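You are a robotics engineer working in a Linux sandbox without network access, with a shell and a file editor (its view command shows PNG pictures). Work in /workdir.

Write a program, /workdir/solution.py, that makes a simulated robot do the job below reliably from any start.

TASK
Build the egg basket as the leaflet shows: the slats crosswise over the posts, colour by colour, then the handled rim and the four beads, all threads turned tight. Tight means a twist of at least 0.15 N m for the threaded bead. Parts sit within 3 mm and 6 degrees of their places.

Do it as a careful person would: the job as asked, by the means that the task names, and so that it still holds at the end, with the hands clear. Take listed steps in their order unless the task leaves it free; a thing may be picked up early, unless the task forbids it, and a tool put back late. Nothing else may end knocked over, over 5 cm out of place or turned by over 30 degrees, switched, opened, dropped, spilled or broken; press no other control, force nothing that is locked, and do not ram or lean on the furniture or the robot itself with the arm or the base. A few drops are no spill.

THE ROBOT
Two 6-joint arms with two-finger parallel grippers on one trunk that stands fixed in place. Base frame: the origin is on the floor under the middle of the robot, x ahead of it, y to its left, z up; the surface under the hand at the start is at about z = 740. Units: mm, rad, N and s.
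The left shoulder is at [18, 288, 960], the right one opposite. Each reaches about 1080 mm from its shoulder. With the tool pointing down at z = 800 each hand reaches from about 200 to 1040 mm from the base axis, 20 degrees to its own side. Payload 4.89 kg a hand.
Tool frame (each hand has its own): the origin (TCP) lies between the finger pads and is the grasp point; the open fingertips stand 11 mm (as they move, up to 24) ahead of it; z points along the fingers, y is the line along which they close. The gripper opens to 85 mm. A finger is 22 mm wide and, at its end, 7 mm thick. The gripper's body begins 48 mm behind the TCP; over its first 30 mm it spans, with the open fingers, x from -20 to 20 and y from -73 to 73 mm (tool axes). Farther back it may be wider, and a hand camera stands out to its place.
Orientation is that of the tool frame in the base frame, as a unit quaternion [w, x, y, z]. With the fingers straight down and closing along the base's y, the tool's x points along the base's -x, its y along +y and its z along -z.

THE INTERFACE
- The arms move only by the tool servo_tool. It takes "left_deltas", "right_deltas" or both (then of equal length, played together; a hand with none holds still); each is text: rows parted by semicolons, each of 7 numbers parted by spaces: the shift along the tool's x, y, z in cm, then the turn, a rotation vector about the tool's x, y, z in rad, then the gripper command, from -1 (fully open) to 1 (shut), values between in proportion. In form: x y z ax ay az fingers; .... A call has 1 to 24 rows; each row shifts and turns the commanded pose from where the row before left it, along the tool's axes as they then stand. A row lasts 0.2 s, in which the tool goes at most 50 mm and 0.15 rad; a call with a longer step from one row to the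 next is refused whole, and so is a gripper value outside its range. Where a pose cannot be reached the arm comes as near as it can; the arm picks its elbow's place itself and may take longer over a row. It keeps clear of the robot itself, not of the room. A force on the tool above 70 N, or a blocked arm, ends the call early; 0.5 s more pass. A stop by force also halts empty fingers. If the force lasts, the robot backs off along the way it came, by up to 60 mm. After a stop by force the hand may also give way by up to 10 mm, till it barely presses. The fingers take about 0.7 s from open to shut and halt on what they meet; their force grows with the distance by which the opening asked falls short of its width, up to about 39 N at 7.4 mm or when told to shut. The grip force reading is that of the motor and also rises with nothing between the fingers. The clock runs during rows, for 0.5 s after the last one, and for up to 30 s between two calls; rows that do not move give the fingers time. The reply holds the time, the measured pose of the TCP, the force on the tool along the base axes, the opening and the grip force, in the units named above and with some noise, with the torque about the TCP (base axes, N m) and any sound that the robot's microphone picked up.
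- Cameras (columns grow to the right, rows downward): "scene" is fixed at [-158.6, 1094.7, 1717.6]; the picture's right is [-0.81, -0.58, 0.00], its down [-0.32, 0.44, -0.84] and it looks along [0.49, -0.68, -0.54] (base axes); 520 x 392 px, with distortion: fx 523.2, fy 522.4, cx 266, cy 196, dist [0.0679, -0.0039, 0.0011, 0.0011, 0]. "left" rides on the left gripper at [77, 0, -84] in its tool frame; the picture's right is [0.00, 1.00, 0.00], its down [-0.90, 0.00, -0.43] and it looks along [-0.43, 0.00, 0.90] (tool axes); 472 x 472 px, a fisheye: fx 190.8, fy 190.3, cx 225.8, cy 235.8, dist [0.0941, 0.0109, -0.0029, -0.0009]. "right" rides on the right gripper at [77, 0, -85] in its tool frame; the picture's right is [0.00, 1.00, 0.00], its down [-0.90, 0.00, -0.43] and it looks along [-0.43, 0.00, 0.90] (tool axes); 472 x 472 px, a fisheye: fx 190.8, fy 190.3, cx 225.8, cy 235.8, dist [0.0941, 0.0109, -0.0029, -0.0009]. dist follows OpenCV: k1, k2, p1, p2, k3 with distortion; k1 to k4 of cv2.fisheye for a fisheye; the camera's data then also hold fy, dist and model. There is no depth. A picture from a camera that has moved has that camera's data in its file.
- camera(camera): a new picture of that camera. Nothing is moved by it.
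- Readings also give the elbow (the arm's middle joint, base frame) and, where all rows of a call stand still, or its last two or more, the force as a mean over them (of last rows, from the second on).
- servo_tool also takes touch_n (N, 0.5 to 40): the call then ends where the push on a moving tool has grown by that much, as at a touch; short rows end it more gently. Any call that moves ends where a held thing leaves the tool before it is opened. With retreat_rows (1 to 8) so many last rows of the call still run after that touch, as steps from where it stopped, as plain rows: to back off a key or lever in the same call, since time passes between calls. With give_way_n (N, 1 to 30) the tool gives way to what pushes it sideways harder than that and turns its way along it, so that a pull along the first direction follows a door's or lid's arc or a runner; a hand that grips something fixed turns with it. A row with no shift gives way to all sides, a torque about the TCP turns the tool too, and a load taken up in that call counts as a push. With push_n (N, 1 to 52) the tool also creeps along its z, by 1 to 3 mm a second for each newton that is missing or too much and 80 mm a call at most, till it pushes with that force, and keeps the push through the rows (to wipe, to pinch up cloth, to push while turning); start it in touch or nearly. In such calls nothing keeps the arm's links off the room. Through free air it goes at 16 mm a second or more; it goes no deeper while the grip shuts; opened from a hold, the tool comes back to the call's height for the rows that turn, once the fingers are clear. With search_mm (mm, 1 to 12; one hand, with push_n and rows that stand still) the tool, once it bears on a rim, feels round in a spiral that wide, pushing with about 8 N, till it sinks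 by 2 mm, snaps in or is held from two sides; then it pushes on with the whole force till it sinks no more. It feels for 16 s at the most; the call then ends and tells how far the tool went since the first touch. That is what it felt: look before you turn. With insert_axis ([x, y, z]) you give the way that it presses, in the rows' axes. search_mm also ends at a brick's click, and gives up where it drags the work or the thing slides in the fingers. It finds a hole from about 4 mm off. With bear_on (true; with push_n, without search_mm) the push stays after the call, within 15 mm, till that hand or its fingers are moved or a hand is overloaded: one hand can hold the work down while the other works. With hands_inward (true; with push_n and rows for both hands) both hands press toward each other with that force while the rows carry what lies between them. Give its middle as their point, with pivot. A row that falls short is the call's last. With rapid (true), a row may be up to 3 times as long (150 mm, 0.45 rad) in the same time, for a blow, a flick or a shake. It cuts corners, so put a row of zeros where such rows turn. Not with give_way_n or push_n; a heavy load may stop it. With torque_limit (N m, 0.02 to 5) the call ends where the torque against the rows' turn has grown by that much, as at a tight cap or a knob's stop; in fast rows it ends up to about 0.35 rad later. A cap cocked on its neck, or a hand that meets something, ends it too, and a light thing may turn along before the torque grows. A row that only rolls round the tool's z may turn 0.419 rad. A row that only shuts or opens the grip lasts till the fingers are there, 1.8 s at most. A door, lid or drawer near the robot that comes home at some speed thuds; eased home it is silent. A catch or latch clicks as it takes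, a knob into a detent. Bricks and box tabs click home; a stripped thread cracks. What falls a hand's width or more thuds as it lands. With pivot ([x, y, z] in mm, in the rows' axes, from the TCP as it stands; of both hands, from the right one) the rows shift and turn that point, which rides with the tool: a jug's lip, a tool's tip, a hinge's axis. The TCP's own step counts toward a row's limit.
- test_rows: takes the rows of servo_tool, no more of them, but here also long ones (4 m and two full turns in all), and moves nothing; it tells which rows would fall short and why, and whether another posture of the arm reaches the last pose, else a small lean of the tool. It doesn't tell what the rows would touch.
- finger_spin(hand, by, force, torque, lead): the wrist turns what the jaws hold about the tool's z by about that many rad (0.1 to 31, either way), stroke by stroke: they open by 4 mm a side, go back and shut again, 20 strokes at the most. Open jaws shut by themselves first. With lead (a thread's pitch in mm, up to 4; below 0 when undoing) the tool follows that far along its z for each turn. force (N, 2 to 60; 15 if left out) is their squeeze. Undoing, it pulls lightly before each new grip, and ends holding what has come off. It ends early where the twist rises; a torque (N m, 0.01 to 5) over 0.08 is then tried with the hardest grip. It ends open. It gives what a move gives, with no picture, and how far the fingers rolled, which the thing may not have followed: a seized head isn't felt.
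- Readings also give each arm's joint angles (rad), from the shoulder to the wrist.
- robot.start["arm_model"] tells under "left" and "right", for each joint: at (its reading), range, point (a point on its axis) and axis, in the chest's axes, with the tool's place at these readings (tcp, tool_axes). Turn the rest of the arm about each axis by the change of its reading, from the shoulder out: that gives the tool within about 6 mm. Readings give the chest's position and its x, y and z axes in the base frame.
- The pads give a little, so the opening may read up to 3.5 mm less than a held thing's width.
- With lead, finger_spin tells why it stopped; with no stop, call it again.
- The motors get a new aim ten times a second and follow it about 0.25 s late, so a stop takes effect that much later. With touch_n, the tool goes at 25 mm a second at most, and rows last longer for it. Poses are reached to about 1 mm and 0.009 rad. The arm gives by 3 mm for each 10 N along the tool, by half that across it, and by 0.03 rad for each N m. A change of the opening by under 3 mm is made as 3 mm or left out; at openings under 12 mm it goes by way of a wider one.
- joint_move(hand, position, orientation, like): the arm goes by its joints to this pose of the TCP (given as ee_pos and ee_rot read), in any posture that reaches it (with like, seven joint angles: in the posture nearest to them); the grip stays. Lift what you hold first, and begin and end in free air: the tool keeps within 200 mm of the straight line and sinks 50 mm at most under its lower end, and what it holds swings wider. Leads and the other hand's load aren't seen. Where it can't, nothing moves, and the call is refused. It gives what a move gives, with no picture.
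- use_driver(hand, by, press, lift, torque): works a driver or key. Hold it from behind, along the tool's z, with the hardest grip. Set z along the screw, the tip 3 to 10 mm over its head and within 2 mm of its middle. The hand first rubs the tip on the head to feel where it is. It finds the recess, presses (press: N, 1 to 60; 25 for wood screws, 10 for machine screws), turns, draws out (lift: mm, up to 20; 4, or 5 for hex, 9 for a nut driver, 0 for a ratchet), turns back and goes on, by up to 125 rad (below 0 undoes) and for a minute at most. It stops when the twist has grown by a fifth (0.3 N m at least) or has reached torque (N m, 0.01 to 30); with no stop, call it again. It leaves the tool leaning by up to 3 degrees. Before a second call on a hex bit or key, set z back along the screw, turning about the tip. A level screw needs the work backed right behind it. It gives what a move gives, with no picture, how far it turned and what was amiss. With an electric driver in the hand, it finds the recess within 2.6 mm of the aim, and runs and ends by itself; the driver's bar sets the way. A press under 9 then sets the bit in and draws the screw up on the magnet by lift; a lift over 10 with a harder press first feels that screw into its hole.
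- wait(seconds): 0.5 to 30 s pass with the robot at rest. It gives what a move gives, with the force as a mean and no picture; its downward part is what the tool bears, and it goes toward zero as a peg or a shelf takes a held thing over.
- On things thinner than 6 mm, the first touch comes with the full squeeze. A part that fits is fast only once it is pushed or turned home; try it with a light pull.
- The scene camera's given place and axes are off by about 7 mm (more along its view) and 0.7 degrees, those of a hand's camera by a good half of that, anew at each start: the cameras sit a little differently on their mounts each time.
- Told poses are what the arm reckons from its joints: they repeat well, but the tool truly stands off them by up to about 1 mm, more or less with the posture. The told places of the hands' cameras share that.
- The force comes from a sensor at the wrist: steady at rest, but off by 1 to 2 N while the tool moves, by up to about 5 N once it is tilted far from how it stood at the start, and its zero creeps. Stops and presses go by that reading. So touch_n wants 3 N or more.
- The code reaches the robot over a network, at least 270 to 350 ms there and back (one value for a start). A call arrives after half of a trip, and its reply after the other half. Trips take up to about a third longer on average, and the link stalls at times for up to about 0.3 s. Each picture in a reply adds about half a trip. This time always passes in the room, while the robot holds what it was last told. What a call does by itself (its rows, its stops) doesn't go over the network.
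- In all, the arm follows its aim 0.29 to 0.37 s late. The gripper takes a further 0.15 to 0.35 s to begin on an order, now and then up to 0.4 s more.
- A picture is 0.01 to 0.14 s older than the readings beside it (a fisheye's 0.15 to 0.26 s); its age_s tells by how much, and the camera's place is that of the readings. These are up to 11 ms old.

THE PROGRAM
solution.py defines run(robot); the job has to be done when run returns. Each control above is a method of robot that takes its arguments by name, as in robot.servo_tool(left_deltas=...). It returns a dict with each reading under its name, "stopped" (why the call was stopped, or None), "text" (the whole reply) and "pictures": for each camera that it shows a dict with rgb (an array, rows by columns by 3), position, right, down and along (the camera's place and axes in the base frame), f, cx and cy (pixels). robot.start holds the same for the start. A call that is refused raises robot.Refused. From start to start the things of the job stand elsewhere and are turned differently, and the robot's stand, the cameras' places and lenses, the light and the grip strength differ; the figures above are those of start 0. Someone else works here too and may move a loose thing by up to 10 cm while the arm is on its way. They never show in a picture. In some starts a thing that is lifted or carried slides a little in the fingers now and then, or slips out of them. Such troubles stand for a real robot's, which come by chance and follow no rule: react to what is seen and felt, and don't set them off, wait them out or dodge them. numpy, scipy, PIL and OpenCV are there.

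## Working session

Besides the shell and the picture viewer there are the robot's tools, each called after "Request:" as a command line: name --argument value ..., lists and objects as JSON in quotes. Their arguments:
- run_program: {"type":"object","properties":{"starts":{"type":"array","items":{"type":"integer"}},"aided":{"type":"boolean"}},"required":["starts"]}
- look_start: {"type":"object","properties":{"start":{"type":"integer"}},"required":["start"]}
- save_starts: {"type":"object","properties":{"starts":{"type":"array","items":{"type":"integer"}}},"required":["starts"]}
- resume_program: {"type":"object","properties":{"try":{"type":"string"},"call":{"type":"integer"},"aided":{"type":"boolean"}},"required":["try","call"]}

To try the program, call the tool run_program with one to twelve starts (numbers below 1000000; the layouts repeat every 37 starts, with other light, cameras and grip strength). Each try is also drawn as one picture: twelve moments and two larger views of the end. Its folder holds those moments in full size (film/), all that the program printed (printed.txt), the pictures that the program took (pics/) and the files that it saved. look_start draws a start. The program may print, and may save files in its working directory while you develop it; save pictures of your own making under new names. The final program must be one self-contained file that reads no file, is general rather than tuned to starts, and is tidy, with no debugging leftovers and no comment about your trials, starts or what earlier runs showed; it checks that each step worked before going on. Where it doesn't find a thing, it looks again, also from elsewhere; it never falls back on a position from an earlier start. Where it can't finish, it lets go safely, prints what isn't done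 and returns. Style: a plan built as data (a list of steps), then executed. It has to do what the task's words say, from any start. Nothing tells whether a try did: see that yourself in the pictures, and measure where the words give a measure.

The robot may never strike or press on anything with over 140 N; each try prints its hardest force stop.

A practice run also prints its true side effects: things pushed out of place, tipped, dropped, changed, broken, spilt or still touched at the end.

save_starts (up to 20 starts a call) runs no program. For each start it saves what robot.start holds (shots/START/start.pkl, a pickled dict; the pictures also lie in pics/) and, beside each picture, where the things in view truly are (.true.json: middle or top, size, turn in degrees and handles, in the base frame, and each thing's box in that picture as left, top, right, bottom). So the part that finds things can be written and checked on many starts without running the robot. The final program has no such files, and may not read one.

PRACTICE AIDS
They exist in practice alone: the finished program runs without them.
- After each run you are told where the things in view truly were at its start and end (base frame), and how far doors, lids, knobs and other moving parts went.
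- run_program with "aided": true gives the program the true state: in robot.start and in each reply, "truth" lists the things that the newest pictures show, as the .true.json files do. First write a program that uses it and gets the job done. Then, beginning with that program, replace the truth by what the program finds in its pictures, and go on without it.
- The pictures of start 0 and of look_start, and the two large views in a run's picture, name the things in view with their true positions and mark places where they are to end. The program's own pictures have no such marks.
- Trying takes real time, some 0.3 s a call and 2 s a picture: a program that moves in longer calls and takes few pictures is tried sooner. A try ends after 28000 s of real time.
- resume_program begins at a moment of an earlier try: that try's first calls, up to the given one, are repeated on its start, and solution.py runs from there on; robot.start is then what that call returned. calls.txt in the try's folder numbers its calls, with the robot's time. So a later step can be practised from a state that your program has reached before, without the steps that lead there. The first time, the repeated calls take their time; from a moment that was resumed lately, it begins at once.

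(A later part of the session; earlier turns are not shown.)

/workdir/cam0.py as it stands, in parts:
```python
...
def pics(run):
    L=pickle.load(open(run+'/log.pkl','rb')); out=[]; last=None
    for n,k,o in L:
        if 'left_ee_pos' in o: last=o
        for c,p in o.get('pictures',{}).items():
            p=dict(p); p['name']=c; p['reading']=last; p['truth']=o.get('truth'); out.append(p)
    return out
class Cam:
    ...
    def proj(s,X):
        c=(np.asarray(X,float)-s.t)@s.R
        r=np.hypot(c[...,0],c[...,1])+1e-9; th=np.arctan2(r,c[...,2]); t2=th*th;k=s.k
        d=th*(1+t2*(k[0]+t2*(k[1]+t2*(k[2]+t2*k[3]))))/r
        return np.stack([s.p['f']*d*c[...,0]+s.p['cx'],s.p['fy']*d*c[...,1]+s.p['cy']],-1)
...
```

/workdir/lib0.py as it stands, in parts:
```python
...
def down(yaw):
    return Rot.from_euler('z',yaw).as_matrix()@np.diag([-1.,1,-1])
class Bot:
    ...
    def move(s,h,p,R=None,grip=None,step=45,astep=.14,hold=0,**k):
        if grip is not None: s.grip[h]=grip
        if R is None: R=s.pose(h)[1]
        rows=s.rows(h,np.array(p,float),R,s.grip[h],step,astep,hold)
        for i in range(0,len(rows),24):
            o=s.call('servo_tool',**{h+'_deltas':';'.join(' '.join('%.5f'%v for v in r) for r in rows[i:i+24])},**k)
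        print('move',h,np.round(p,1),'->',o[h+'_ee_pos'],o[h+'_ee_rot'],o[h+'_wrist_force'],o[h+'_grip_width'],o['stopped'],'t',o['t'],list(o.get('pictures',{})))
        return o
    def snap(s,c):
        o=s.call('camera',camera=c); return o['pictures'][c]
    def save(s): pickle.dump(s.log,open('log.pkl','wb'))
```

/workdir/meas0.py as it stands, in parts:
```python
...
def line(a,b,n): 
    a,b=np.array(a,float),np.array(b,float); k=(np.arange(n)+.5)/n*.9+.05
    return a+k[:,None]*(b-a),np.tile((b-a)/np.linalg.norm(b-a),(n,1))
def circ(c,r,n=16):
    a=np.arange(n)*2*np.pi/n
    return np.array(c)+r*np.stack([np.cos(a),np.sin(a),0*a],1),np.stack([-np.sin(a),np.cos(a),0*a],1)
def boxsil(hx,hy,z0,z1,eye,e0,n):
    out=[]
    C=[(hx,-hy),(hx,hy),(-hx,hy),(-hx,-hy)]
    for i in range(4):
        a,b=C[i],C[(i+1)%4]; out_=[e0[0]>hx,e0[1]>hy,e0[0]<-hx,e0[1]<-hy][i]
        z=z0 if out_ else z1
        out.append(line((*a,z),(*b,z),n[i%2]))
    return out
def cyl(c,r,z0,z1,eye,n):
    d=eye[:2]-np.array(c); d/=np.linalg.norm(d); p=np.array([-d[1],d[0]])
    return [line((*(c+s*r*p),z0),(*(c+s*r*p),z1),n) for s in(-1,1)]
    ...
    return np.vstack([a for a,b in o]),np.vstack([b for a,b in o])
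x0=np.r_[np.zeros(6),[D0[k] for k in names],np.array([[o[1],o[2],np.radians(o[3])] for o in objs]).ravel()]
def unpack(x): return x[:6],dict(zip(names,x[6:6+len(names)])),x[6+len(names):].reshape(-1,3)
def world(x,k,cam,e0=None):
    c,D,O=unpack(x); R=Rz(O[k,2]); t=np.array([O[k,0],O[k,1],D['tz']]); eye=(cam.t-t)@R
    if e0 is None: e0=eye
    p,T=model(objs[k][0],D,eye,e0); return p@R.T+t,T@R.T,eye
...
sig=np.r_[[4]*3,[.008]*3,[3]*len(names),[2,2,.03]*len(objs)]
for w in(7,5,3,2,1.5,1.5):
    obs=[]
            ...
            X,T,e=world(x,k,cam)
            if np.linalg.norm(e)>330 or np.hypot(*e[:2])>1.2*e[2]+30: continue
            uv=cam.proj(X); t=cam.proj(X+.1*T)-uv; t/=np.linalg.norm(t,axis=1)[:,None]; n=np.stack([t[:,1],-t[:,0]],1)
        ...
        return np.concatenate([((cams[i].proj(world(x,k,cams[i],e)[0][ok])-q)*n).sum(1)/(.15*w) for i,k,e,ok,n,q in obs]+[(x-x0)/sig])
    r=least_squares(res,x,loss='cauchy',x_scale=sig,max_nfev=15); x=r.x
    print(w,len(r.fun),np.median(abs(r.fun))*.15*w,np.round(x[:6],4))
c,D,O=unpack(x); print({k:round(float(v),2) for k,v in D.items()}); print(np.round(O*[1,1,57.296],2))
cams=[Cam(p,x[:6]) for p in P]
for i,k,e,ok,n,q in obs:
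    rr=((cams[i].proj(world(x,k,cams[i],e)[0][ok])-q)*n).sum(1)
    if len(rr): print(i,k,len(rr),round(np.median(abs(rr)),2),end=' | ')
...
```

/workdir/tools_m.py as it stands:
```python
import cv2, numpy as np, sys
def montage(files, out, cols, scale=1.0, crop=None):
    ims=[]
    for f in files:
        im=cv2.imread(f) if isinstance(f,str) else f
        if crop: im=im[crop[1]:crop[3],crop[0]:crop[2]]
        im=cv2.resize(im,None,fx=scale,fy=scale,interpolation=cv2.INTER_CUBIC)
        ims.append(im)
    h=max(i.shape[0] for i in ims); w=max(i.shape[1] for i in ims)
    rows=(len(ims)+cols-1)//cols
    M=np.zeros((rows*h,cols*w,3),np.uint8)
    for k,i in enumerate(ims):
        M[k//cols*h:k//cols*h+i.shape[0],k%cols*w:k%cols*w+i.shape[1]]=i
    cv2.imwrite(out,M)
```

```bash
cd /workdir; head -72 runs/003_start0/printed.txt | cut -c1-120; python3 -c "
from tools_m import *
import glob
fs=sorted(glob.glob('runs/003_start0/pics/*.png'))[-4:]; print(fs)
montage([cv2.imread(f) for f in fs],'tmp/a.png',2,1.5)
"
```

```text
move left [650.   0. 900.] -> [649.5, -0.2, 899.7] [-0.002, -0.15, 0.989, 0.0] [-1.0, 0.4, -0.2] 85.3 None t 1.8 []
moved [-0.5 -0.2 -0.3] [-0.6  4.   1. ] [-1.0, 0.4, -0.2] 1.8
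wait [-0.5  0.1 -0.2] [-4.3  1.4  1. ] [-0.7, 0.2, -0.4] 3.1
wait [-0.5  0.1 -0.2] [-4.3  1.4  1. ] [-0.9, 0.0, -0.3] 4.4
wait [-0.5  0.1 -0.2] [-4.3  1.4  1. ] [-0.8, 0.2, -0.5] 5.8
wait [-0.5  0.1 -0.2] [-4.3  1.4  1. ] [-1.0, 0.2, -0.3] 7.1
zero [-0.5  0.1 -0.2] [-4.3  1.4  1. ] [-0.9, 0.2, -0.7] 8.3
zero [-0.5  0.1 -0.2] [-4.3  1.4  1. ] [-0.6, 0.2, -0.3] 9.4
zero [-0.5  0.1 -0.2] [-4.3  1.4  1. ] [-0.7, 0.3, -0.5] 10.5
step .3 [-0.5  0.1 -0.2] [-4.3  1.4  1. ] [-0.8, 0.2, -0.4] 11.7
step .3 [-0.5  0.1 -0.2] [-4.3  1.4  1. ] [-0.9, 0.3, -0.4] 12.8
step .3 [-0.5  0.1 -0.2] [-4.3  1.4  1. ] [-0.7, 0.4, -0.5] 13.9
step .3 [-1.1 -0.4 -0.3] [-4.3  1.4  1. ] [-0.9, 0.3, -0.4] 15.1
step .3 [-1.1 -0.3 -0.3] [-4.3  1.4  1. ] [-0.8, 0.5, -0.4] 16.2
step .3 [-1.1 -0.3 -0.3] [-4.3  1.4  1. ] [-0.9, 0.5, -0.3] 17.4
correct [-0.4  0.1  0.7] [ 0.9 -5.9 -0.9] [-0.9, -0.3, 0.0] 18.9
   wait [-0.4  0.1  0.7] [ 0.9 -5.9 -0.9] [-0.8, -0.2, 0.2] 20.2
correct [-0.2  0.  -0.2] [3.1 6.5 1. ] [-1.3, -0.1, 0.2] 21.8
   wait [-0.2  0.  -0.2] [3.1 6.5 1. ] [-1.3, 0.0, 0.2] 23.1
correct [ 0.2 -0.7 -0.3] [ 0.9 -5.9  1. ] [-0.7, 0.4, 0.1] 24.6
   wait [ 0.2 -0.7 -0.4] [ 0.9 -5.9  1. ] [-0.7, 0.3, 0.2] 25.9
correct [-0.3  0.3 -0.2] [-4.3  1.4  3. ] [-0.8, 0.0, -0.6] 27.4
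   wait [-0.3  0.3 -0.2] [-4.3  1.4  3. ] [-0.9, -0.1, -0.4] 28.7
correct [-0.5  0.1  0.8] [ 3.1  6.5 -6.9] [-1.2, 0.4, -1.0] 30.3
   wait [-0.4  0.1  0.8] [ 3.1  6.5 -6.9] [-1.3, 0.3, -0.8] 31.6
correct [ 0.8 -0.1 -0.2] [ 0.9 -5.9  1. ] [-0.9, 0.2, -0.4] 33.1
   wait [ 0.8 -0.  -0.2] [ 0.9 -5.9  1. ] [-0.7, 0.5, -0.5] 34.5
down5 [ 1.1 -0.3 -5.8] [ 0.9 -5.9  1. ] [-0.7, 0.4, -0.5] 36.0
down5 [  0.6  -0.  -10.4] [ 0.9 -5.9  1. ] [-0.6, 0.4, 0.9] 37.5
down5 [  1.   -0.1 -15.3] [ 0.9 -5.9  1. ] [-0.5, -0.7, 0.0] 39.1
down5 [  1.   -0.1 -20.4] [ 0.9 -5.9  1. ] [-0.4, 0.0, 0.5] 40.6
up20 [ 0.9  0.2 -0.2] [ 0.9 -5.9  1. ] [-1.1, 0.1, -0.4] 42.1
down20 touch [  0.9  -0.1 -20.7] [ 0.9 -5.9  1. ] [-0.5, 0.4, 0.1] 44.3
move left [800. 100. 850.] -> [799.4, 99.8, 849.9] [-0.002, -0.566, 0.825, 0.001] [-0.4, -0.6, -0.3] 85.3 None t 46.6 []
moved [-0.6 -0.2 -0.1] [-0.6  4.4  2.6] [-0.4, -0.6, -0.3] 46.6
wait [-0.5  0.1  0. ] [0.  0.  2.6] [-1.0, -0.2, 0.4] 48.0
wait [-0.5  0.1  0. ] [0.  0.  2.6] [-0.5, -0.2, 0.3] 49.2
wait [-0.5  0.1  0. ] [0.  0.  2.6] [-0.6, -0.1, 0.5] 50.6
wait [-0.5  0.1  0. ] [0.  0.  2.6] [-0.7, -0.3, 0.3] 51.9
zero [-0.5  0.1  0. ] [0.  0.  2.6] [-0.7, -0.3, 0.2] 53.1
zero [-0.5  0.1  0. ] [0.  0.  2.6] [-0.7, -0.3, 0.3] 54.2
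zero [-0.5  0.1  0. ] [0.  0.  2.6] [-0.9, -0.4, 0.3] 55.4
step .3 [-0.5  0.1  0. ] [0.  0.  2.6] [-0.7, -0.1, 0.2] 56.5
step .3 [-0.5  0.1  0. ] [0.  0.  2.6] [-0.7, -0.2, 0.3] 57.6
step .3 [-0.8 -1.   0. ] [0.  0.  2.6] [-1.3, -0.1, 0.5] 58.8
step .3 [-0.7 -0.8  0.1] [0.  0.  2.6] [-0.9, -0.1, 0.1] 59.9
step .3 [-0.7 -0.8  0.1] [0.  0.  2.6] [-1.0, -0.3, 0.3] 61.1
step .3 [-1.6 -1.6  0.2] [0.  0.  2.6] [-0.9, 0.1, 0.4] 62.2
correct [ 0.2 -0.2  0.2] [0.  0.  2.6] [-0.9, 0.5, -0.1] 63.8
   wait [ 0.2 -0.2  0.2] [0.  0.  2.6] [-0.9, 0.2, -0.2] 65.1
correct [ 0.2 -0.2  0.2] [ 0.   0.  -6.2] [-0.8, -0.2, -0.7] 66.6
   wait [ 0.2 -0.2  0.2] [ 0.   0.  -6.2] [-0.9, -0.3, -0.2] 67.9
correct [-0.2  0.4 -0.9] [0.  0.  2.6] [-0.9, -0.2, -0.4] 69.4
   wait [-0.2  0.4 -1. ] [0.  0.  2.6] [-0.6, 0.1, -0.3] 70.7
correct [ 0.3 -0.3  0.1] [0.  0.  2.6] [-0.4, 0.0, -0.3] 72.3
   wait [ 0.3 -0.2  0.1] [0.  0.  2.6] [-0.8, 0.0, -0.2] 73.6
correct [-0.2  0.7  0.3] [0.  0.  2.6] [-0.7, -0.2, -0.6] 75.2
   wait [-0.2  0.7  0.3] [0.  0.  2.6] [-1.0, -0.2, -0.7] 76.5
correct [ 0.3 -0.5  0.4] [ 0.   0.  -6.2] [-0.7, -0.5, -1.1] 78.2
   wait [ 0.3 -0.5  0.4] [ 0.   0.  -6.2] [-1.2, -0.4, -0.9] 79.6
down5 [ 0.3 -0.5 -5.2] [ 0.   0.  -6.2] [-0.6, -0.3, -0.1] 81.1
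down5 [ 0.  -0.4 -9.9] [ 0.   0.  -6.2] [-1.0, 0.3, 0.2] 82.7
down5 [  0.6  -0.3 -15.1] [ 0.   0.  -6.2] [-0.5, -0.1, 0.4] 84.2
down5 [  0.3  -0.5 -19.9] [ 0.   0.  -6.2] [-0.9, -0.7, 0.6] 85.8
up20 [-0.1 -0.4  0.5] [ 0.   0.  -6.2] [-1.2, 0.3, -0.5] 87.3
down20 touch [  0.   -0.1 -19.9] [ 0.   0.  -6.2] [-0.1, -0.7, 0.1] 89.5
-0.5 64.5 0.2 91.0
0 42.4 0.0 92.5
0.3 30.5 0.0 94.1
0.5 21.3 0.0 95.6
0.7 12.4 0.1 97.1
1 0.0 29.1 98.7
['runs/003_start0/pics/094_left.png', 'runs/003_start0/pics/106_right.png', 'runs/003_start0/pics/107_left.png', 'runs/003_start0/pics/108_scene.png']
```

View /workdir/tmp/a.png

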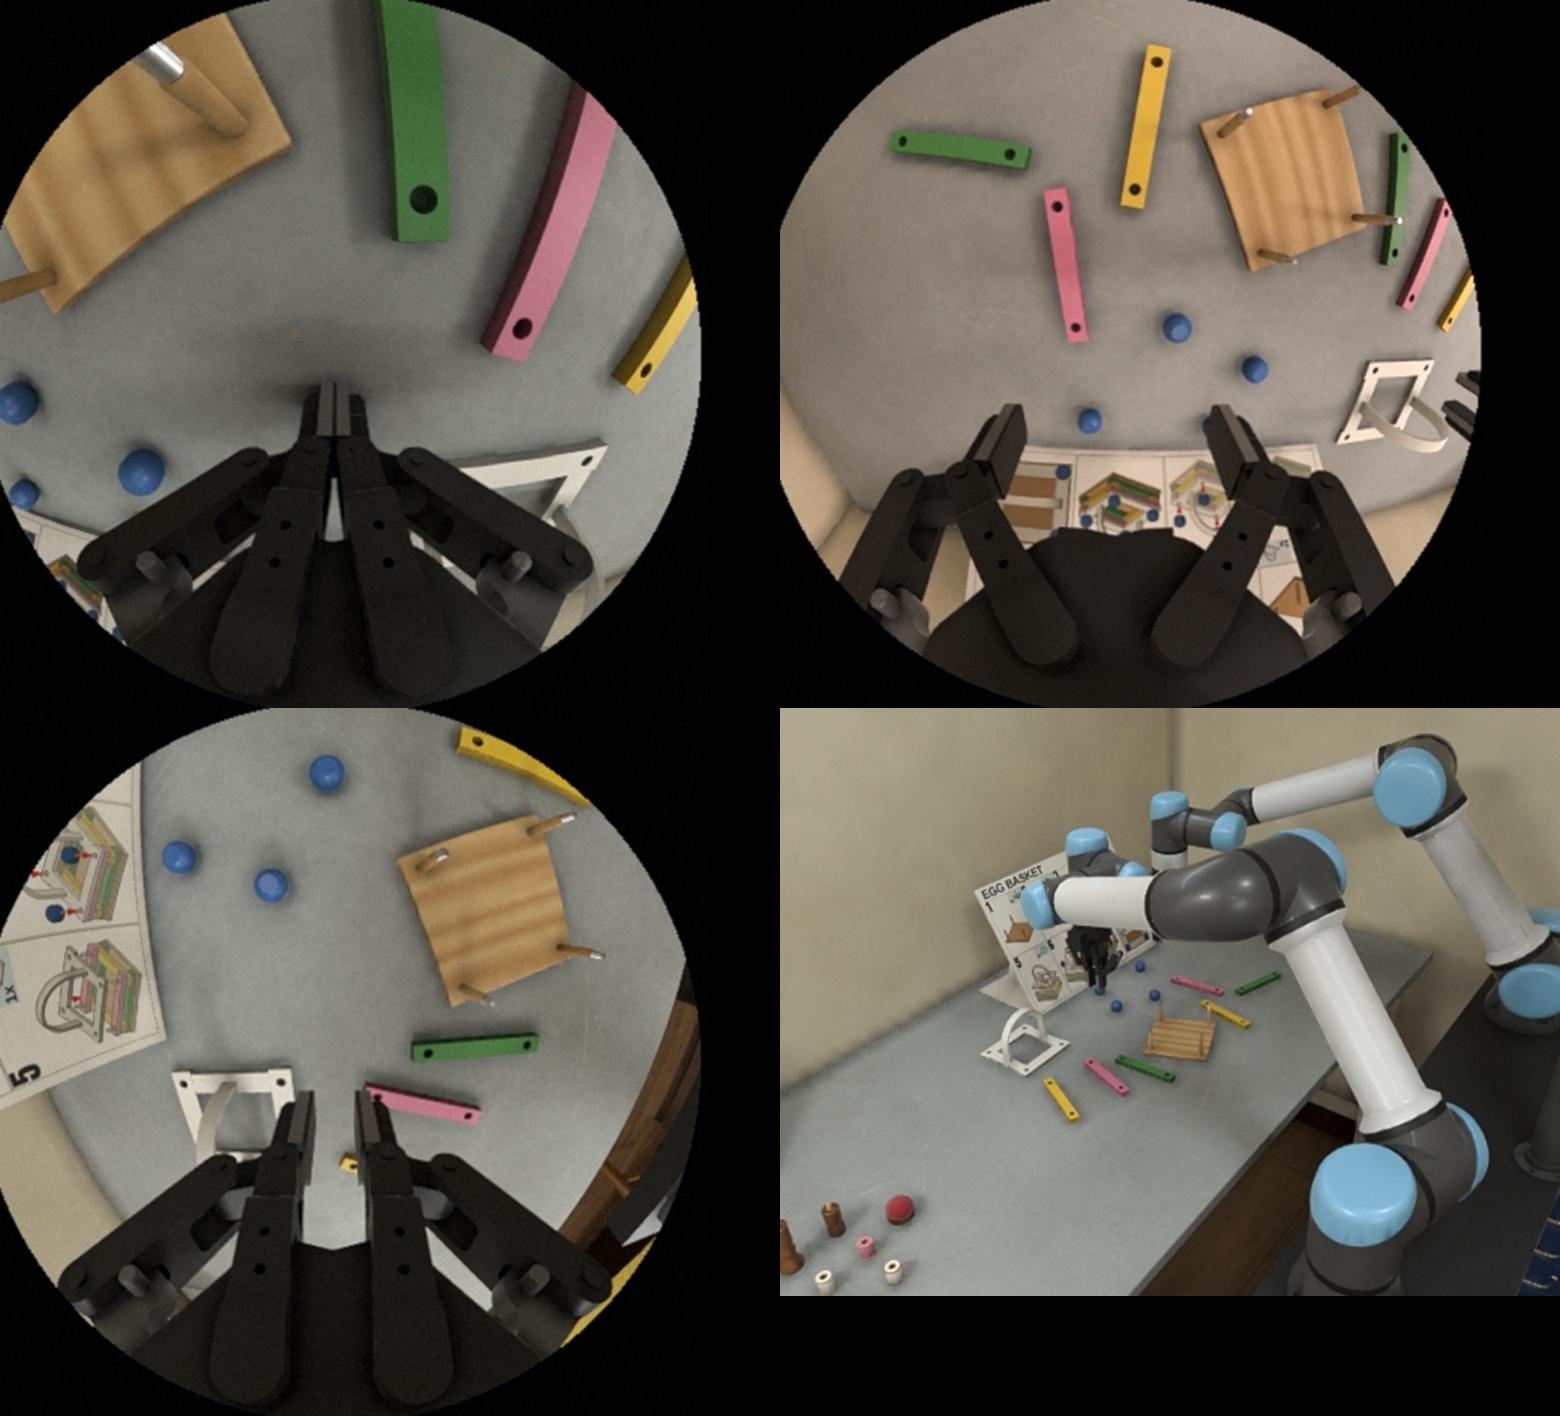

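```bash
cd /workdir
cat lib0.py > solution.py; cat >> solution.py <<'E'
def run(robot):
    b=Bot(robot)
    def Ry(a): return Rot.from_euler('y',a).as_matrix()
    def Rz(a): return Rot.from_euler('z',a).as_matrix()
    def at(p,R,**k):
        b.move('left',p,R,hold=3,**k); b.snap('left')
    def touch(x,y,z0,z1,yaw=0):
        b.move('left',[x,y,900],down(yaw),grip=1)
        b.move('left',[x,y,z0],down(yaw),hold=2)
        b.move('left',[x,y,z1],down(yaw),touch_n=3,step=1)
        b.move('left',[x,y,900],down(yaw))
    b.move('right',[550,-450,990])
    for y in(0.44,2.0,-1.13,-2.5):
        at([625,0,850],down(y))
    at([625,0,930],down(0.44))
    for y in (0.44,-1.13):
        at([625,0,840],Rz(y)@Ry(-.6)@down(0))
        at([625,0,850],Rz(y)@Ry(.4)@down(0))
    touch(625,0,780,760)
    touch(625+52*(.906-.423),-1+52*(.906+.423),835,815,yaw=.44)
    touch(864,213,870,855)
    touch(864-52,213,780,760,yaw=1.57)
    touch(807,-12,795,775)
    b.move('left',[864,213,900],down(0),grip=-1)
    at([864,213,870],down(0)); at([864,213,870],down(1.57)); at([864,213,870],down(-1.57))
    at([864,213,900],down(0))
    b.move('left',[770,213,900],down(0))
    at([780,213,830],Ry(-.8)@down(0))
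    at([790,213,800],down(0))
    b.move('left',[790,213,900],down(0))
    b.move('left',[864,110,900],down(1.57))
    at([864,130,830],Rz(1.57)@Ry(-.7)@down(0))
    b.move('left',[807,-12,900],down(1.57))
    at([807,-12,800],down(1.57))
    at([807,10,785],down(1.57))
    at([807,-50,785],down(1.57))
    at([807,-12,790],Rz(1.57)@Ry(-.7)@down(0))
    b.move('left',[807,-12,900],down(1.57))
    b.save()
E
```

```text
(no output)
```

Request:
run_program --starts '[0]' --aided true

```text
start 0: the program ran to its end; ended at 139 s after 70 calls; force stops 0; side effects: none; picture: runs/004_start0/film.png
truly, at the start (base frame, mm): basket floor board middle [625.0, -1.0, 771.0], turned 25.0 degrees; basket slat middle [624.0, 125.0, 746.0], turned -175.0 degrees; basket slat middle [603.0, -286.0, 746.0], turned 74.0 degrees; basket slat middle [597.0, -130.0, 746.0], turned -9.0 degrees; basket slat middle [694.0, 292.0, 746.0], turned -24.0 degrees; basket slat middle [670.0, 189.0, 746.0], turned -15.0 degrees; basket slat middle [713.0, -194.0, 746.0], turned 6.0 degrees; handled basket rim middle [864.0, 213.0, 789.0], turned -89.0 degrees; threaded bead middle [807.0, -12.0, 752.0], turned 145.0 degrees; threaded bead middle [882.0, -43.0, 752.0], turned -159.0 degrees; threaded bead middle [871.0, -180.0, 752.0], turned -101.0 degrees; threaded bead middle [765.0, -97.0, 752.0], turned 109.0 degrees
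truly, at the end (base frame, mm): basket floor board middle [625.0, -1.0, 771.0], turned 25.0 degrees; basket slat middle [624.0, 125.0, 746.0], turned -175.0 degrees; basket slat middle [603.0, -286.0, 746.0], turned 74.0 degrees; basket slat middle [597.0, -130.0, 746.0], turned -9.0 degrees; basket slat middle [694.0, 292.0, 746.0], turned -24.0 degrees; basket slat middle [670.0, 189.0, 746.0], turned -15.0 degrees; basket slat middle [713.0, -194.0, 746.0], turned 6.0 degrees; handled basket rim middle [893.0, 214.0, 789.0], turned -90.0 degrees; threaded bead middle [807.0, -12.0, 752.0], turned 145.0 degrees; threaded bead middle [882.0, -43.0, 752.0], turned -159.0 degrees; threaded bead middle [871.0, -180.0, 752.0], turned -101.0 degrees; threaded bead middle [765.0, -97.0, 752.0], turned 109.0 degrees; basket leaflet middle [1017.0, -98.0, 873.0], turned -91.0 degrees
 82.8 []
move left [807 -12 795] -> [807.1, -12.3, 795.0] [-0.002, 0.001, 1.0, -0.002] [-1.4, -0.8, -0.5] 0.0 None t 84.8 []
move left [807 -12 775] -> [807.2, -12.2, 787.7] [-0.002, 0.002, 1.0, -0.002] [-0.7, 0.1, 0.8] 0.0 stopped in row 11 (left hand): the force on the tool changed by as much as was asked; the commanded pose now lies on the row's line, as far along as the tool got t 87.8 []
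move left [807 -12 900] -> [806.7, -12.1, 899.3] [0.001, -0.003, 1.0, 0.001] [-1.1, 0.1, -0.2] 0.0 None t 89.3 []
move left [864 213 900] -> [863.9, 213.0, 900.4] [0.002, -0.002, 1.0, -0.003] [-0.3, -0.5, -0.2] 85.3 None t 91.5 []
move left [864 213 870] -> [864.1, 213.0, 869.7] [0.0, 0.003, 1.0, 0.003] [-0.7, 0.2, -0.3] 85.3 None t 93.2 []
move left [864 213 870] -> [864.2, 213.0, 870.0] [-0.002, -0.707, 0.708, 0.002] [-0.7, -0.3, -0.3] 85.3 None t 97.6 []
move left [864 213 870] -> [864.1, 213.0, 870.1] [0.001, 0.706, 0.708, 0.001] [-0.5, -0.4, 0.3] 85.3 None t 105.1 []
move left [864 213 900] -> [864.1, 212.9, 899.5] [0.001, 0.0, 1.0, 0.0] [-1.0, -0.2, -0.7] 85.3 None t 109.6 []
move left [770 213 900] -> [769.7, 212.8, 900.0] [0.002, 0.0, 1.0, 0.0] [-0.7, -0.6, -0.3] 85.3 None t 111.7 []
move left [780 213 830] -> [780.0, 212.8, 830.3] [0.387, 0.001, 0.922, 0.001] [0.2, 0.1, 2.8] 85.3 None t 114.4 []
move left [790 213 800] -> [790.3, 213.5, 800.0] [-0.001, -0.001, 1.0, -0.001] [-0.6, -0.3, -0.1] 85.3 None t 117.7 []
move left [790 213 900] -> [789.3, 212.6, 900.3] [-0.001, -0.001, 1.0, -0.001] [-1.0, -0.4, -1.1] 85.3 None t 119.6 []
move left [864 110 900] -> [863.8, 110.2, 900.4] [0.0, -0.706, 0.708, 0.001] [-0.5, -0.2, -0.1] 85.3 None t 123.0 []
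move left [864 130 830] -> [863.5, 129.5, 830.0] [-0.242, 0.665, -0.664, -0.24] [-0.7, -1.5, 0.7] 85.3 None t 125.5 []
move left [807 -12 900] -> [807.4, -12.0, 899.4] [0.002, -0.706, 0.708, 0.002] [-0.1, 0.3, -0.7] 85.3 None t 128.0 []
move left [807 -12 800] -> [807.3, -12.1, 799.6] [-0.001, -0.706, 0.708, -0.001] [-1.3, 0.3, 0.0] 85.3 None t 130.2 []
move left [807  10 785] -> [806.5, 9.7, 785.8] [-0.001, -0.706, 0.708, -0.001] [-0.4, 0.0, -0.3] 85.3 None t 132.4 []
move left [807 -50 785] -> [807.0, -49.8, 784.8] [0.001, 0.71, -0.705, -0.001] [-0.8, -0.1, -0.4] 85.3 None t 134.8 []
move left [807 -12 790] -> [806.7, -27.1, 787.5] [-0.145, 0.693, -0.692, -0.141] [-0.9, -0.3, 0.3] 85.3 None t 136.9 []
move left [807 -12 900] -> [805.6, -11.8, 899.8] [0.001, -0.705, 0.71, 0.003] [-0.5, -0.6, -0.2] 85.3 None t 139.0 []
```

```bash
cd /workdir; grep -n "stopped in" runs/004_start0/printed.txt | cut -c1-130; grep -n "812 213 760\|864 213 855" runs/004_start0/printed.txt | cut -c1-150; python3 -c "
from cam0 import *
from tools_m import *
L=pickle.load(open('runs/004_start0/log.pkl','rb'))
for n,k,o in L:
    for t in o.get('truth') or []:
        if 'rim' in t['name']: print(n,o.get('t'),t['centre'],end=';')
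P=pics('runs/004_start0'); print(len(P))
montage([cv2.rotate(P[i]['rgb'][...,::-1],cv2.ROTATE_180) for i in (5,13,14,15,17,19)],'tmp/a.png',3,1.4)
"
```

```text
13:move left [625   0 760] -> [625.7, 0.7, 772.8] [0.002, 0.001, 1.0, 0.003] [-0.5, 0.4, 0.2] 0.0 stopped in row 10 (left hand): t
17:move left [650.1  68.1 815. ] -> [650.1, 68.0, 826.9] [-0.002, -0.219, 0.976, 0.001] [-0.6, -0.1, 0.0] 0.0 stopped in row 10 (l
21:move left [864 213 855] -> [864.2, 212.8, 862.6] [-0.001, 0.002, 1.0, -0.002] [-0.5, -0.3, 0.4] 0.0 stopped in row 12 (left han
25:move left [812 213 760] -> [812.3, 213.2, 764.2] [0.0, 0.708, -0.706, -0.004] [-0.3, -0.4, 0.0] 0.0 stopped in row 19 (left han
29:move left [807 -12 775] -> [807.2, -12.2, 787.7] [-0.002, 0.002, 1.0, -0.002] [-0.7, 0.1, 0.8] 0.0 stopped in row 11 (left hand
21:move left [864 213 855] -> [864.2, 212.8, 862.6] [-0.001, 0.002, 1.0, -0.002] [-0.5, -0.3, 0.4] 0.0 stopped in row 12 (left hand): the force on the
25:move left [812 213 760] -> [812.3, 213.2, 764.2] [0.0, 0.708, -0.706, -0.004] [-0.3, -0.4, 0.0] 0.0 stopped in row 19 (left hand): the force on the
servo_tool 1.4 [864.0, 213.0, 789.0];servo_tool 4.0 [864.0, 213.0, 789.0];camera None [864.0, 213.0, 789.0];servo_tool 8.4 [864.0, 213.0, 789.0];camera None [864.0, 213.0, 789.0];servo_tool 14.6 [864.0, 213.0, 789.0];servo_tool 15.9 [864.0, 213.0, 789.0];camera None [864.0, 213.0, 789.0];servo_tool 19.9 [864.0, 213.0, 789.0];camera None [864.0, 213.0, 789.0];servo_tool 26.1 [864.0, 213.0, 789.0];servo_tool 27.3 [864.0, 213.0, 789.0];camera None [864.0, 213.0, 789.0];servo_tool 30.3 [864.0, 213.0, 789.0];camera None [864.0, 213.0, 789.0];servo_tool 33.8 [864.0, 213.0, 789.0];camera None [864.0, 213.0, 789.0];servo_tool 38.5 [864.0, 213.0, 789.0];camera None [864.0, 213.0, 789.0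];servo_tool 42.1 [864.0, 213.0, 789.0];camera None [864.0, 213.0, 789.0];servo_tool 45.4 [864.0, 213.0, 789.0];servo_tool 47.3 [864.0, 213.0, 789.0];servo_tool 50.2 [864.0, 213.0, 789.0];servo_tool 51.7 [864.0, 213.0, 789.0];servo_tool 53.5 [864.0, 213.0, 789.0];servo_tool 55.2 [864.0, 213.0, 789.0];servo_tool 58.1 [864.0, 213.0, 789.0];servo_tool 59.4 [864.0, 213.0, 789.0];servo_tool 61.8 [864.0, 213.0, 789.0];servo_tool 63.3 [864.0, 213.0, 789.0];servo_tool 66.6 [864.0, 213.0, 789.0];servo_tool 67.7 [864.0, 213.0, 789.0];servo_tool 71.1 [864.0, 213.0, 789.0];servo_tool 73.1 [893.0, 214.0, 789.0];servo_tool 77.7 [893.0, 214.0, 789.0];servo_tool 79.4 [893.0, 214.0, 789.0];servo_tool 82.8 [893.0, 214.0, 789.0];servo_tool 84.8 [893.0, 214.0, 789.0];servo_tool 87.8 [893.0, 214.0, 789.0];servo_tool 89.3 [893.0, 214.0, 789.0];servo_tool 91.5 [893.0, 214.0, 789.0];servo_tool 93.2 [893.0, 214.0, 789.0];camera None [893.0, 214.0, 789.0];servo_tool 97.6 [893.0, 214.0, 789.0];camera None [893.0, 214.0, 789.0];servo_tool 103.8 [893.0, 214.0, 789.0];servo_tool 105.1 [893.0, 214.0, 789.0];camera None [893.0, 214.0, 789.0];servo_tool 109.6 [893.0, 214.0, 789.0];camera None [893.0, 214.0, 789.0];servo_tool 111.7 [893.0, 214.0, 789.0];servo_tool 114.4 [893.0, 214.0, 789.0];camera None [893.0, 214.0, 789.0];servo_tool 117.7 [893.0, 214.0, 789.0];camera None [893.0, 214.0, 789.0];servo_tool 119.6 [893.0, 214.0, 789.0];servo_tool 123.0 [893.0, 214.0, 789.0];servo_tool 125.5 [893.0, 214.0, 789.0];camera None [893.0, 214.0, 789.0];servo_tool 128.0 [893.0, 214.0, 789.0];servo_tool 130.2 [893.0, 214.0, 789.0];camera None [893.0, 214.0, 789.0];servo_tool 132.4 [893.0, 214.0, 789.0];camera None [893.0, 214.0, 789.0];servo_tool 134.8 [893.0, 214.0, 789.0];camera None [893.0, 214.0, 789.0];servo_tool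 136.9 [893.0, 214.0, 789.0];camera None [893.0, 214.0, 789.0];servo_tool 139.0 [893.0, 214.0, 789.0];20
```

View /workdir/tmp/a.png

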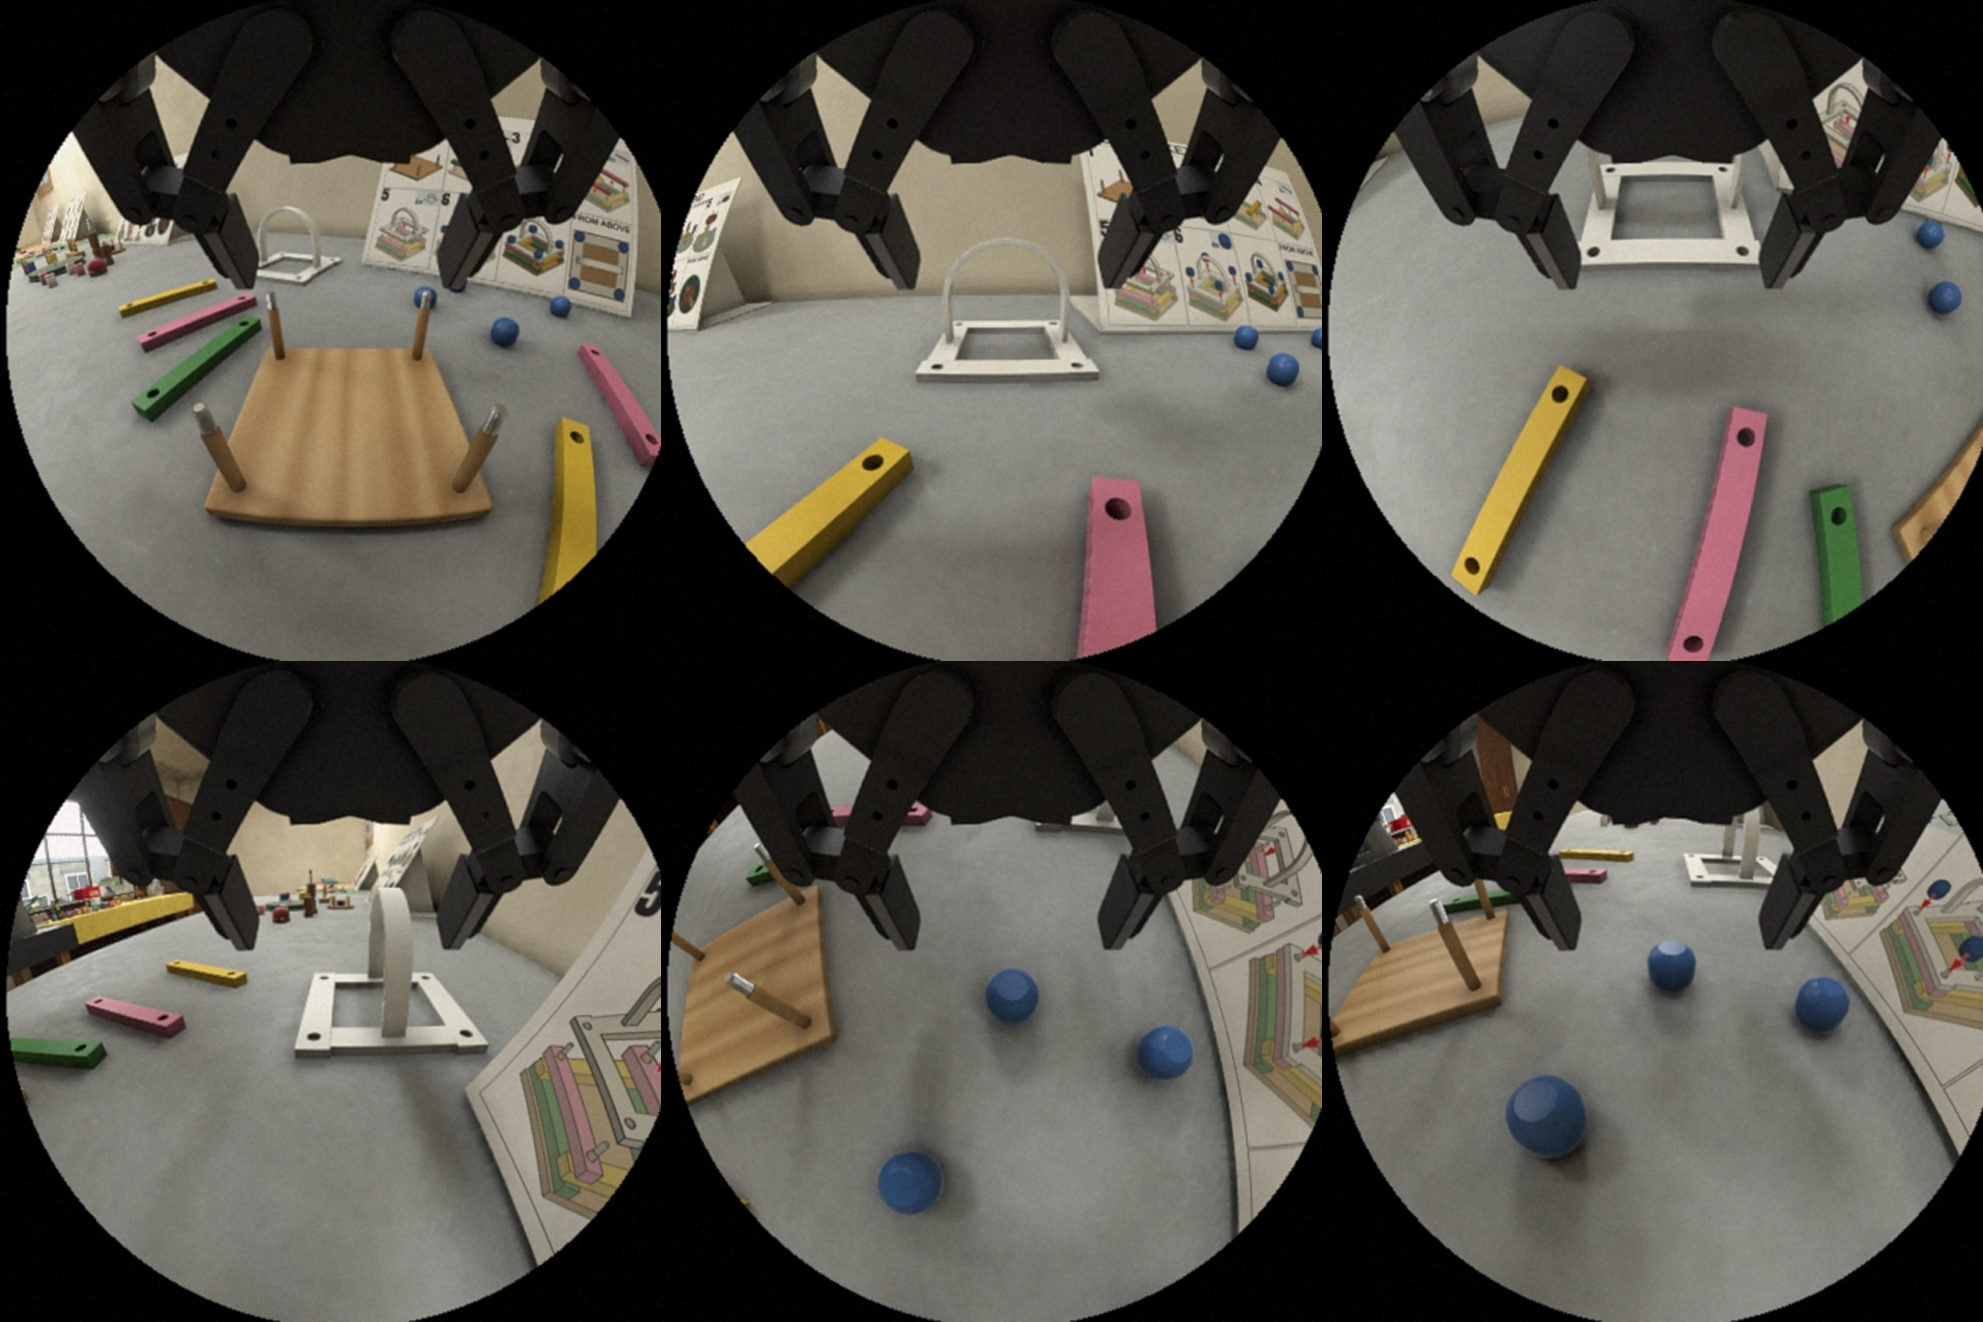

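```bash
cd /workdir; python3 - <<'E'
s=open('meas0.py').read()
a=s.index("P=pics(")
head=s[:a]
body='''
import sys
P=pics('runs/004_start0')
G=float(sys.argv[1])
for p in P: p['img']=(255*(p['rgb']/255.)**G).astype(np.float32)
objs=[('board',625,-1,25),('slat',624,125,5),('slat',597,-130,-9),('slat',670,189,-15),('slat',713,-194,6),('slat',694,292,-24),('rim',893,214,-90),('bead',807,-12,0),('bead',882,-43,0),('bead',765,-97,0)]
D0=dict(bt=8,bh=66,px=52,pr=4,sr=3,sh=48,st=63,hx=52,hr=4.5,sl=66,sw=9,sz=12,rt=6,rx=52,rr=4.5,ro=63,ri=41,rl=66,rco=63,rci=41,aw=8,ao=54,ai=50,az=44,br=13,bz=12,bs=12,tz=740)
names=list(D0)
def arc(r,y,z0,n=12):
    a=np.linspace(.2,np.pi-.2,n); return np.stack([r*np.cos(a),0*a+y,z0+r*np.sin(a)],1),np.stack([-np.sin(a),0*a,np.cos(a)],1)
def half(c,r,eye,e0,sgn):
    a0=np.arctan2(*(e0[:2]-c[:2])[::-1])+(0 if sgn>0 else np.pi); a=a0+np.array([-.5,0,.5])
    return np.array(c)+r*np.stack([np.cos(a),np.sin(a),0*a],1),np.stack([-np.sin(a),np.cos(a),0*a],1)
def model(kind,D,eye,e0):
    if kind=='board':
        o=boxsil(D['bh'],D['bh'],0,D['bt'],eye,e0,(20,20))
        for sx in(-1,1):
            for sy in(-1,1):
                c=np.array([sx*D['px'],sy*D['px']])
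                o+=cyl(c,D['pr'],12,44,eye,8)+cyl(c,D['sr'],53,61,eye,2)+[half(np.r_[c,D['st']],D['sr'],eye,e0,-1),half(np.r_[c,D['sh']],D['sr'],eye,e0,1)]
    elif kind=='slat':
        o=boxsil(D['sl'],D['sw'],0,D['sz'],eye,e0,(3,16))+[circ((s*D['hx'],0,D['sz']),D['hr']) for s in(-1,1)]
    elif kind=='bead':
        d=eye-[0,0,D['bz']]; d/=np.linalg.norm(d); u=np.cross(d,[0,0,1]); u/=np.linalg.norm(u); v=np.cross(d,u)
        a=np.r_[np.linspace(-.6,.6,6),np.pi+np.linspace(-.6,.6,6)]; 
        o=[([0,0,D['bz']]+D['br']*(np.cos(a)[:,None]*u+np.sin(a)[:,None]*v),-np.sin(a)[:,None]*u+np.cos(a)[:,None]*v)]
        a=np.r_[np.pi/2+np.linspace(-.4,.4,4),-np.pi/2+np.linspace(-.4,.4,4)]; 
        o+=[([0,0,D['bz']]+D['bs']*(np.cos(a)[:,None]*u+np.sin(a)[:,None]*v),-np.sin(a)[:,None]*u+np.cos(a)[:,None]*v)]
    else:
        t=D['rt']
        o=[circ((a*D['rx'],b*D['rx'],t),D['rr']) for a in(-1,1) for b in (-1,1)]
        for s in(-1,1):
            z=0 if s*e0[1]>63 else t; o.append(line((-60,s*D['ro'],z),(60,s*D['ro'],z),10))
            z=0 if s*e0[1]<41 else t; o.append(line((-38,s*D['ri'],z),(38,s*D['ri'],z),8))
            for q in(-1,1):
                z=0 if s*e0[0]>66 else t; o.append(line((s*D['rl'],q*44,z),(s*D['rl'],q*60,z),3))
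                z=0 if s*e0[0]>63 else t; o.append(line((s*D['rco'],q*18,z),(s*D['rco'],q*38,z),3))
                z=0 if s*e0[0]<41 else t; o.append(line((s*D['rci'],q*18,z),(s*D['rci'],q*38,z),3))
        if abs(e0[1])>60:
            s=np.sign(e0[1]); o+=[arc(D['ao'],s*D['aw'],D['az']),arc(D['ai'],s*D['aw'],D['az']),arc(D['ao'],-s*D['aw'],D['az'])]
        else:
            o+=[arc(D['ao'],s*D['aw'],D['az']) for s in(-1,1)]
    return np.vstack([a for a,b in o]),np.vstack([b for a,b in o])
'''
tail=s[s.index("x0=np.r_"):s.index("for i,k,e,ok,n,q in obs:\n    rr")]
tail=tail.replace("if np.linalg.norm(e)>330 or np.hypot(*e[:2])>1.2*e[2]+30: continue","if np.linalg.norm(e)>260 or (objs[k][0]=='rim' and i<9): continue").replace("(g>5)","(g>3)").replace("(7,5,3,2,1.5,1.5)","(5,3,2,1.5,1.2)").replace("max_nfev=15","max_nfev=8")
tail+='''
from tools_m import montage
ims=[]
for i,k in((5,0),(13,6),(15,6),(10,6),(19,9),(18,8)):
    cam=cams[i]; uv=cam.proj(world(x,k,cam)[0]); c=(uv.max(0)+uv.min(0))/2; h=(uv.max(0)-uv.min(0)).max()/2+8; S=300/h
    im=cv2.warpAffine(P[i]['rgb'][...,::-1],np.array([[-S,0,300+S*c[0]],[0,-S,300+S*c[1]]]),(600,600),flags=cv2.INTER_CUBIC)
    for u in 300-S*(uv-c): cv2.circle(im,tuple(int(round(v)) for v in u),1,(0,0,255),-1)
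    ims.append(im)
montage(ims,'tmp/a.png',3)
'''
open('meas1.py','w').write(head+body+tail)
E
export OMP_NUM_THREADS=1 OPENBLAS_NUM_THREADS=1; (python3 meas1.py 1 > tmp/g1.txt &  python3 meas1.py 2.2 > tmp/g2.txt; wait); tail -13 tmp/g1.txt | head -5;  tail -13 tmp/g2.txt
```

```text
1.5 4300 0.21341195550361333 [ 1.8645e+00  1.9582e+00 -6.5640e-01 -8.0000e-04  3.3000e-03  4.8000e-03]
1.2 4256 0.20907635123311288 [ 1.8636e+00  1.9514e+00 -6.5970e-01 -8.0000e-04  3.3000e-03  4.9000e-03]
{'bt': 8.68, 'bh': 65.24, 'px': 51.97, 'pr': 3.85, 'sr': 2.79, 'sh': 51.24, 'st': 62.13, 'hx': 52.05, 'hr': 4.5, 'sl': 65.95, 'sw': 8.89, 'sz': 11.58, 'rt': 7.71, 'rx': 52.02, 'rr': 4.27, 'ro': 62.91, 'ri': 41.39, 'rl': 65.84, 'rco': 62.86, 'rci': 43.23, 'aw': 7.99, 'ao': 54.27, 'ai': 49.65, 'az': 44.25, 'br': 12.96, 'bz': 12.47, 'bs': 13.35, 'tz': 740.27}
[[ 624.33   -1.58   24.71]
 [ 623.04  124.05    4.84]
1.5 4229 0.20703512186174272 [ 1.9024e+00  2.0078e+00 -7.0490e-01 -5.0000e-04  3.2000e-03  5.0000e-03]
1.2 4185 0.20161630763680777 [ 1.8914e+00  1.9733e+00 -7.1220e-01 -6.0000e-04  3.2000e-03  5.1000e-03]
{'bt': 9.21, 'bh': 65.07, 'px': 52.02, 'pr': 3.99, 'sr': 2.86, 'sh': 51.98, 'st': 62.33, 'hx': 52.06, 'hr': 4.82, 'sl': 65.87, 'sw': 8.85, 'sz': 12.03, 'rt': 8.13, 'rx': 52.03, 'rr': 4.72, 'ro': 62.78, 'ri': 41.5, 'rl': 65.7, 'rco': 62.69, 'rci': 43.62, 'aw': 7.94, 'ao': 54.39, 'ai': 49.74, 'az': 44.54, 'br': 13.09, 'bz': 13.32, 'bs': 13.39, 'tz': 739.8}
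[[ 624.34   -1.56   24.67]
 [ 623.05  124.11    4.79]
 [ 596.71 -130.99   -8.64]
 [ 669.28  188.75  -14.83]
 [ 712.18 -194.78    6.2 ]
 [ 693.49  291.89  -24.15]
 [ 892.6   213.78  -89.57]
 [ 806.87  -13.18   -0.  ]
 [ 880.57  -44.32    0.  ]
 [ 763.75  -97.89    0.  ]]
```

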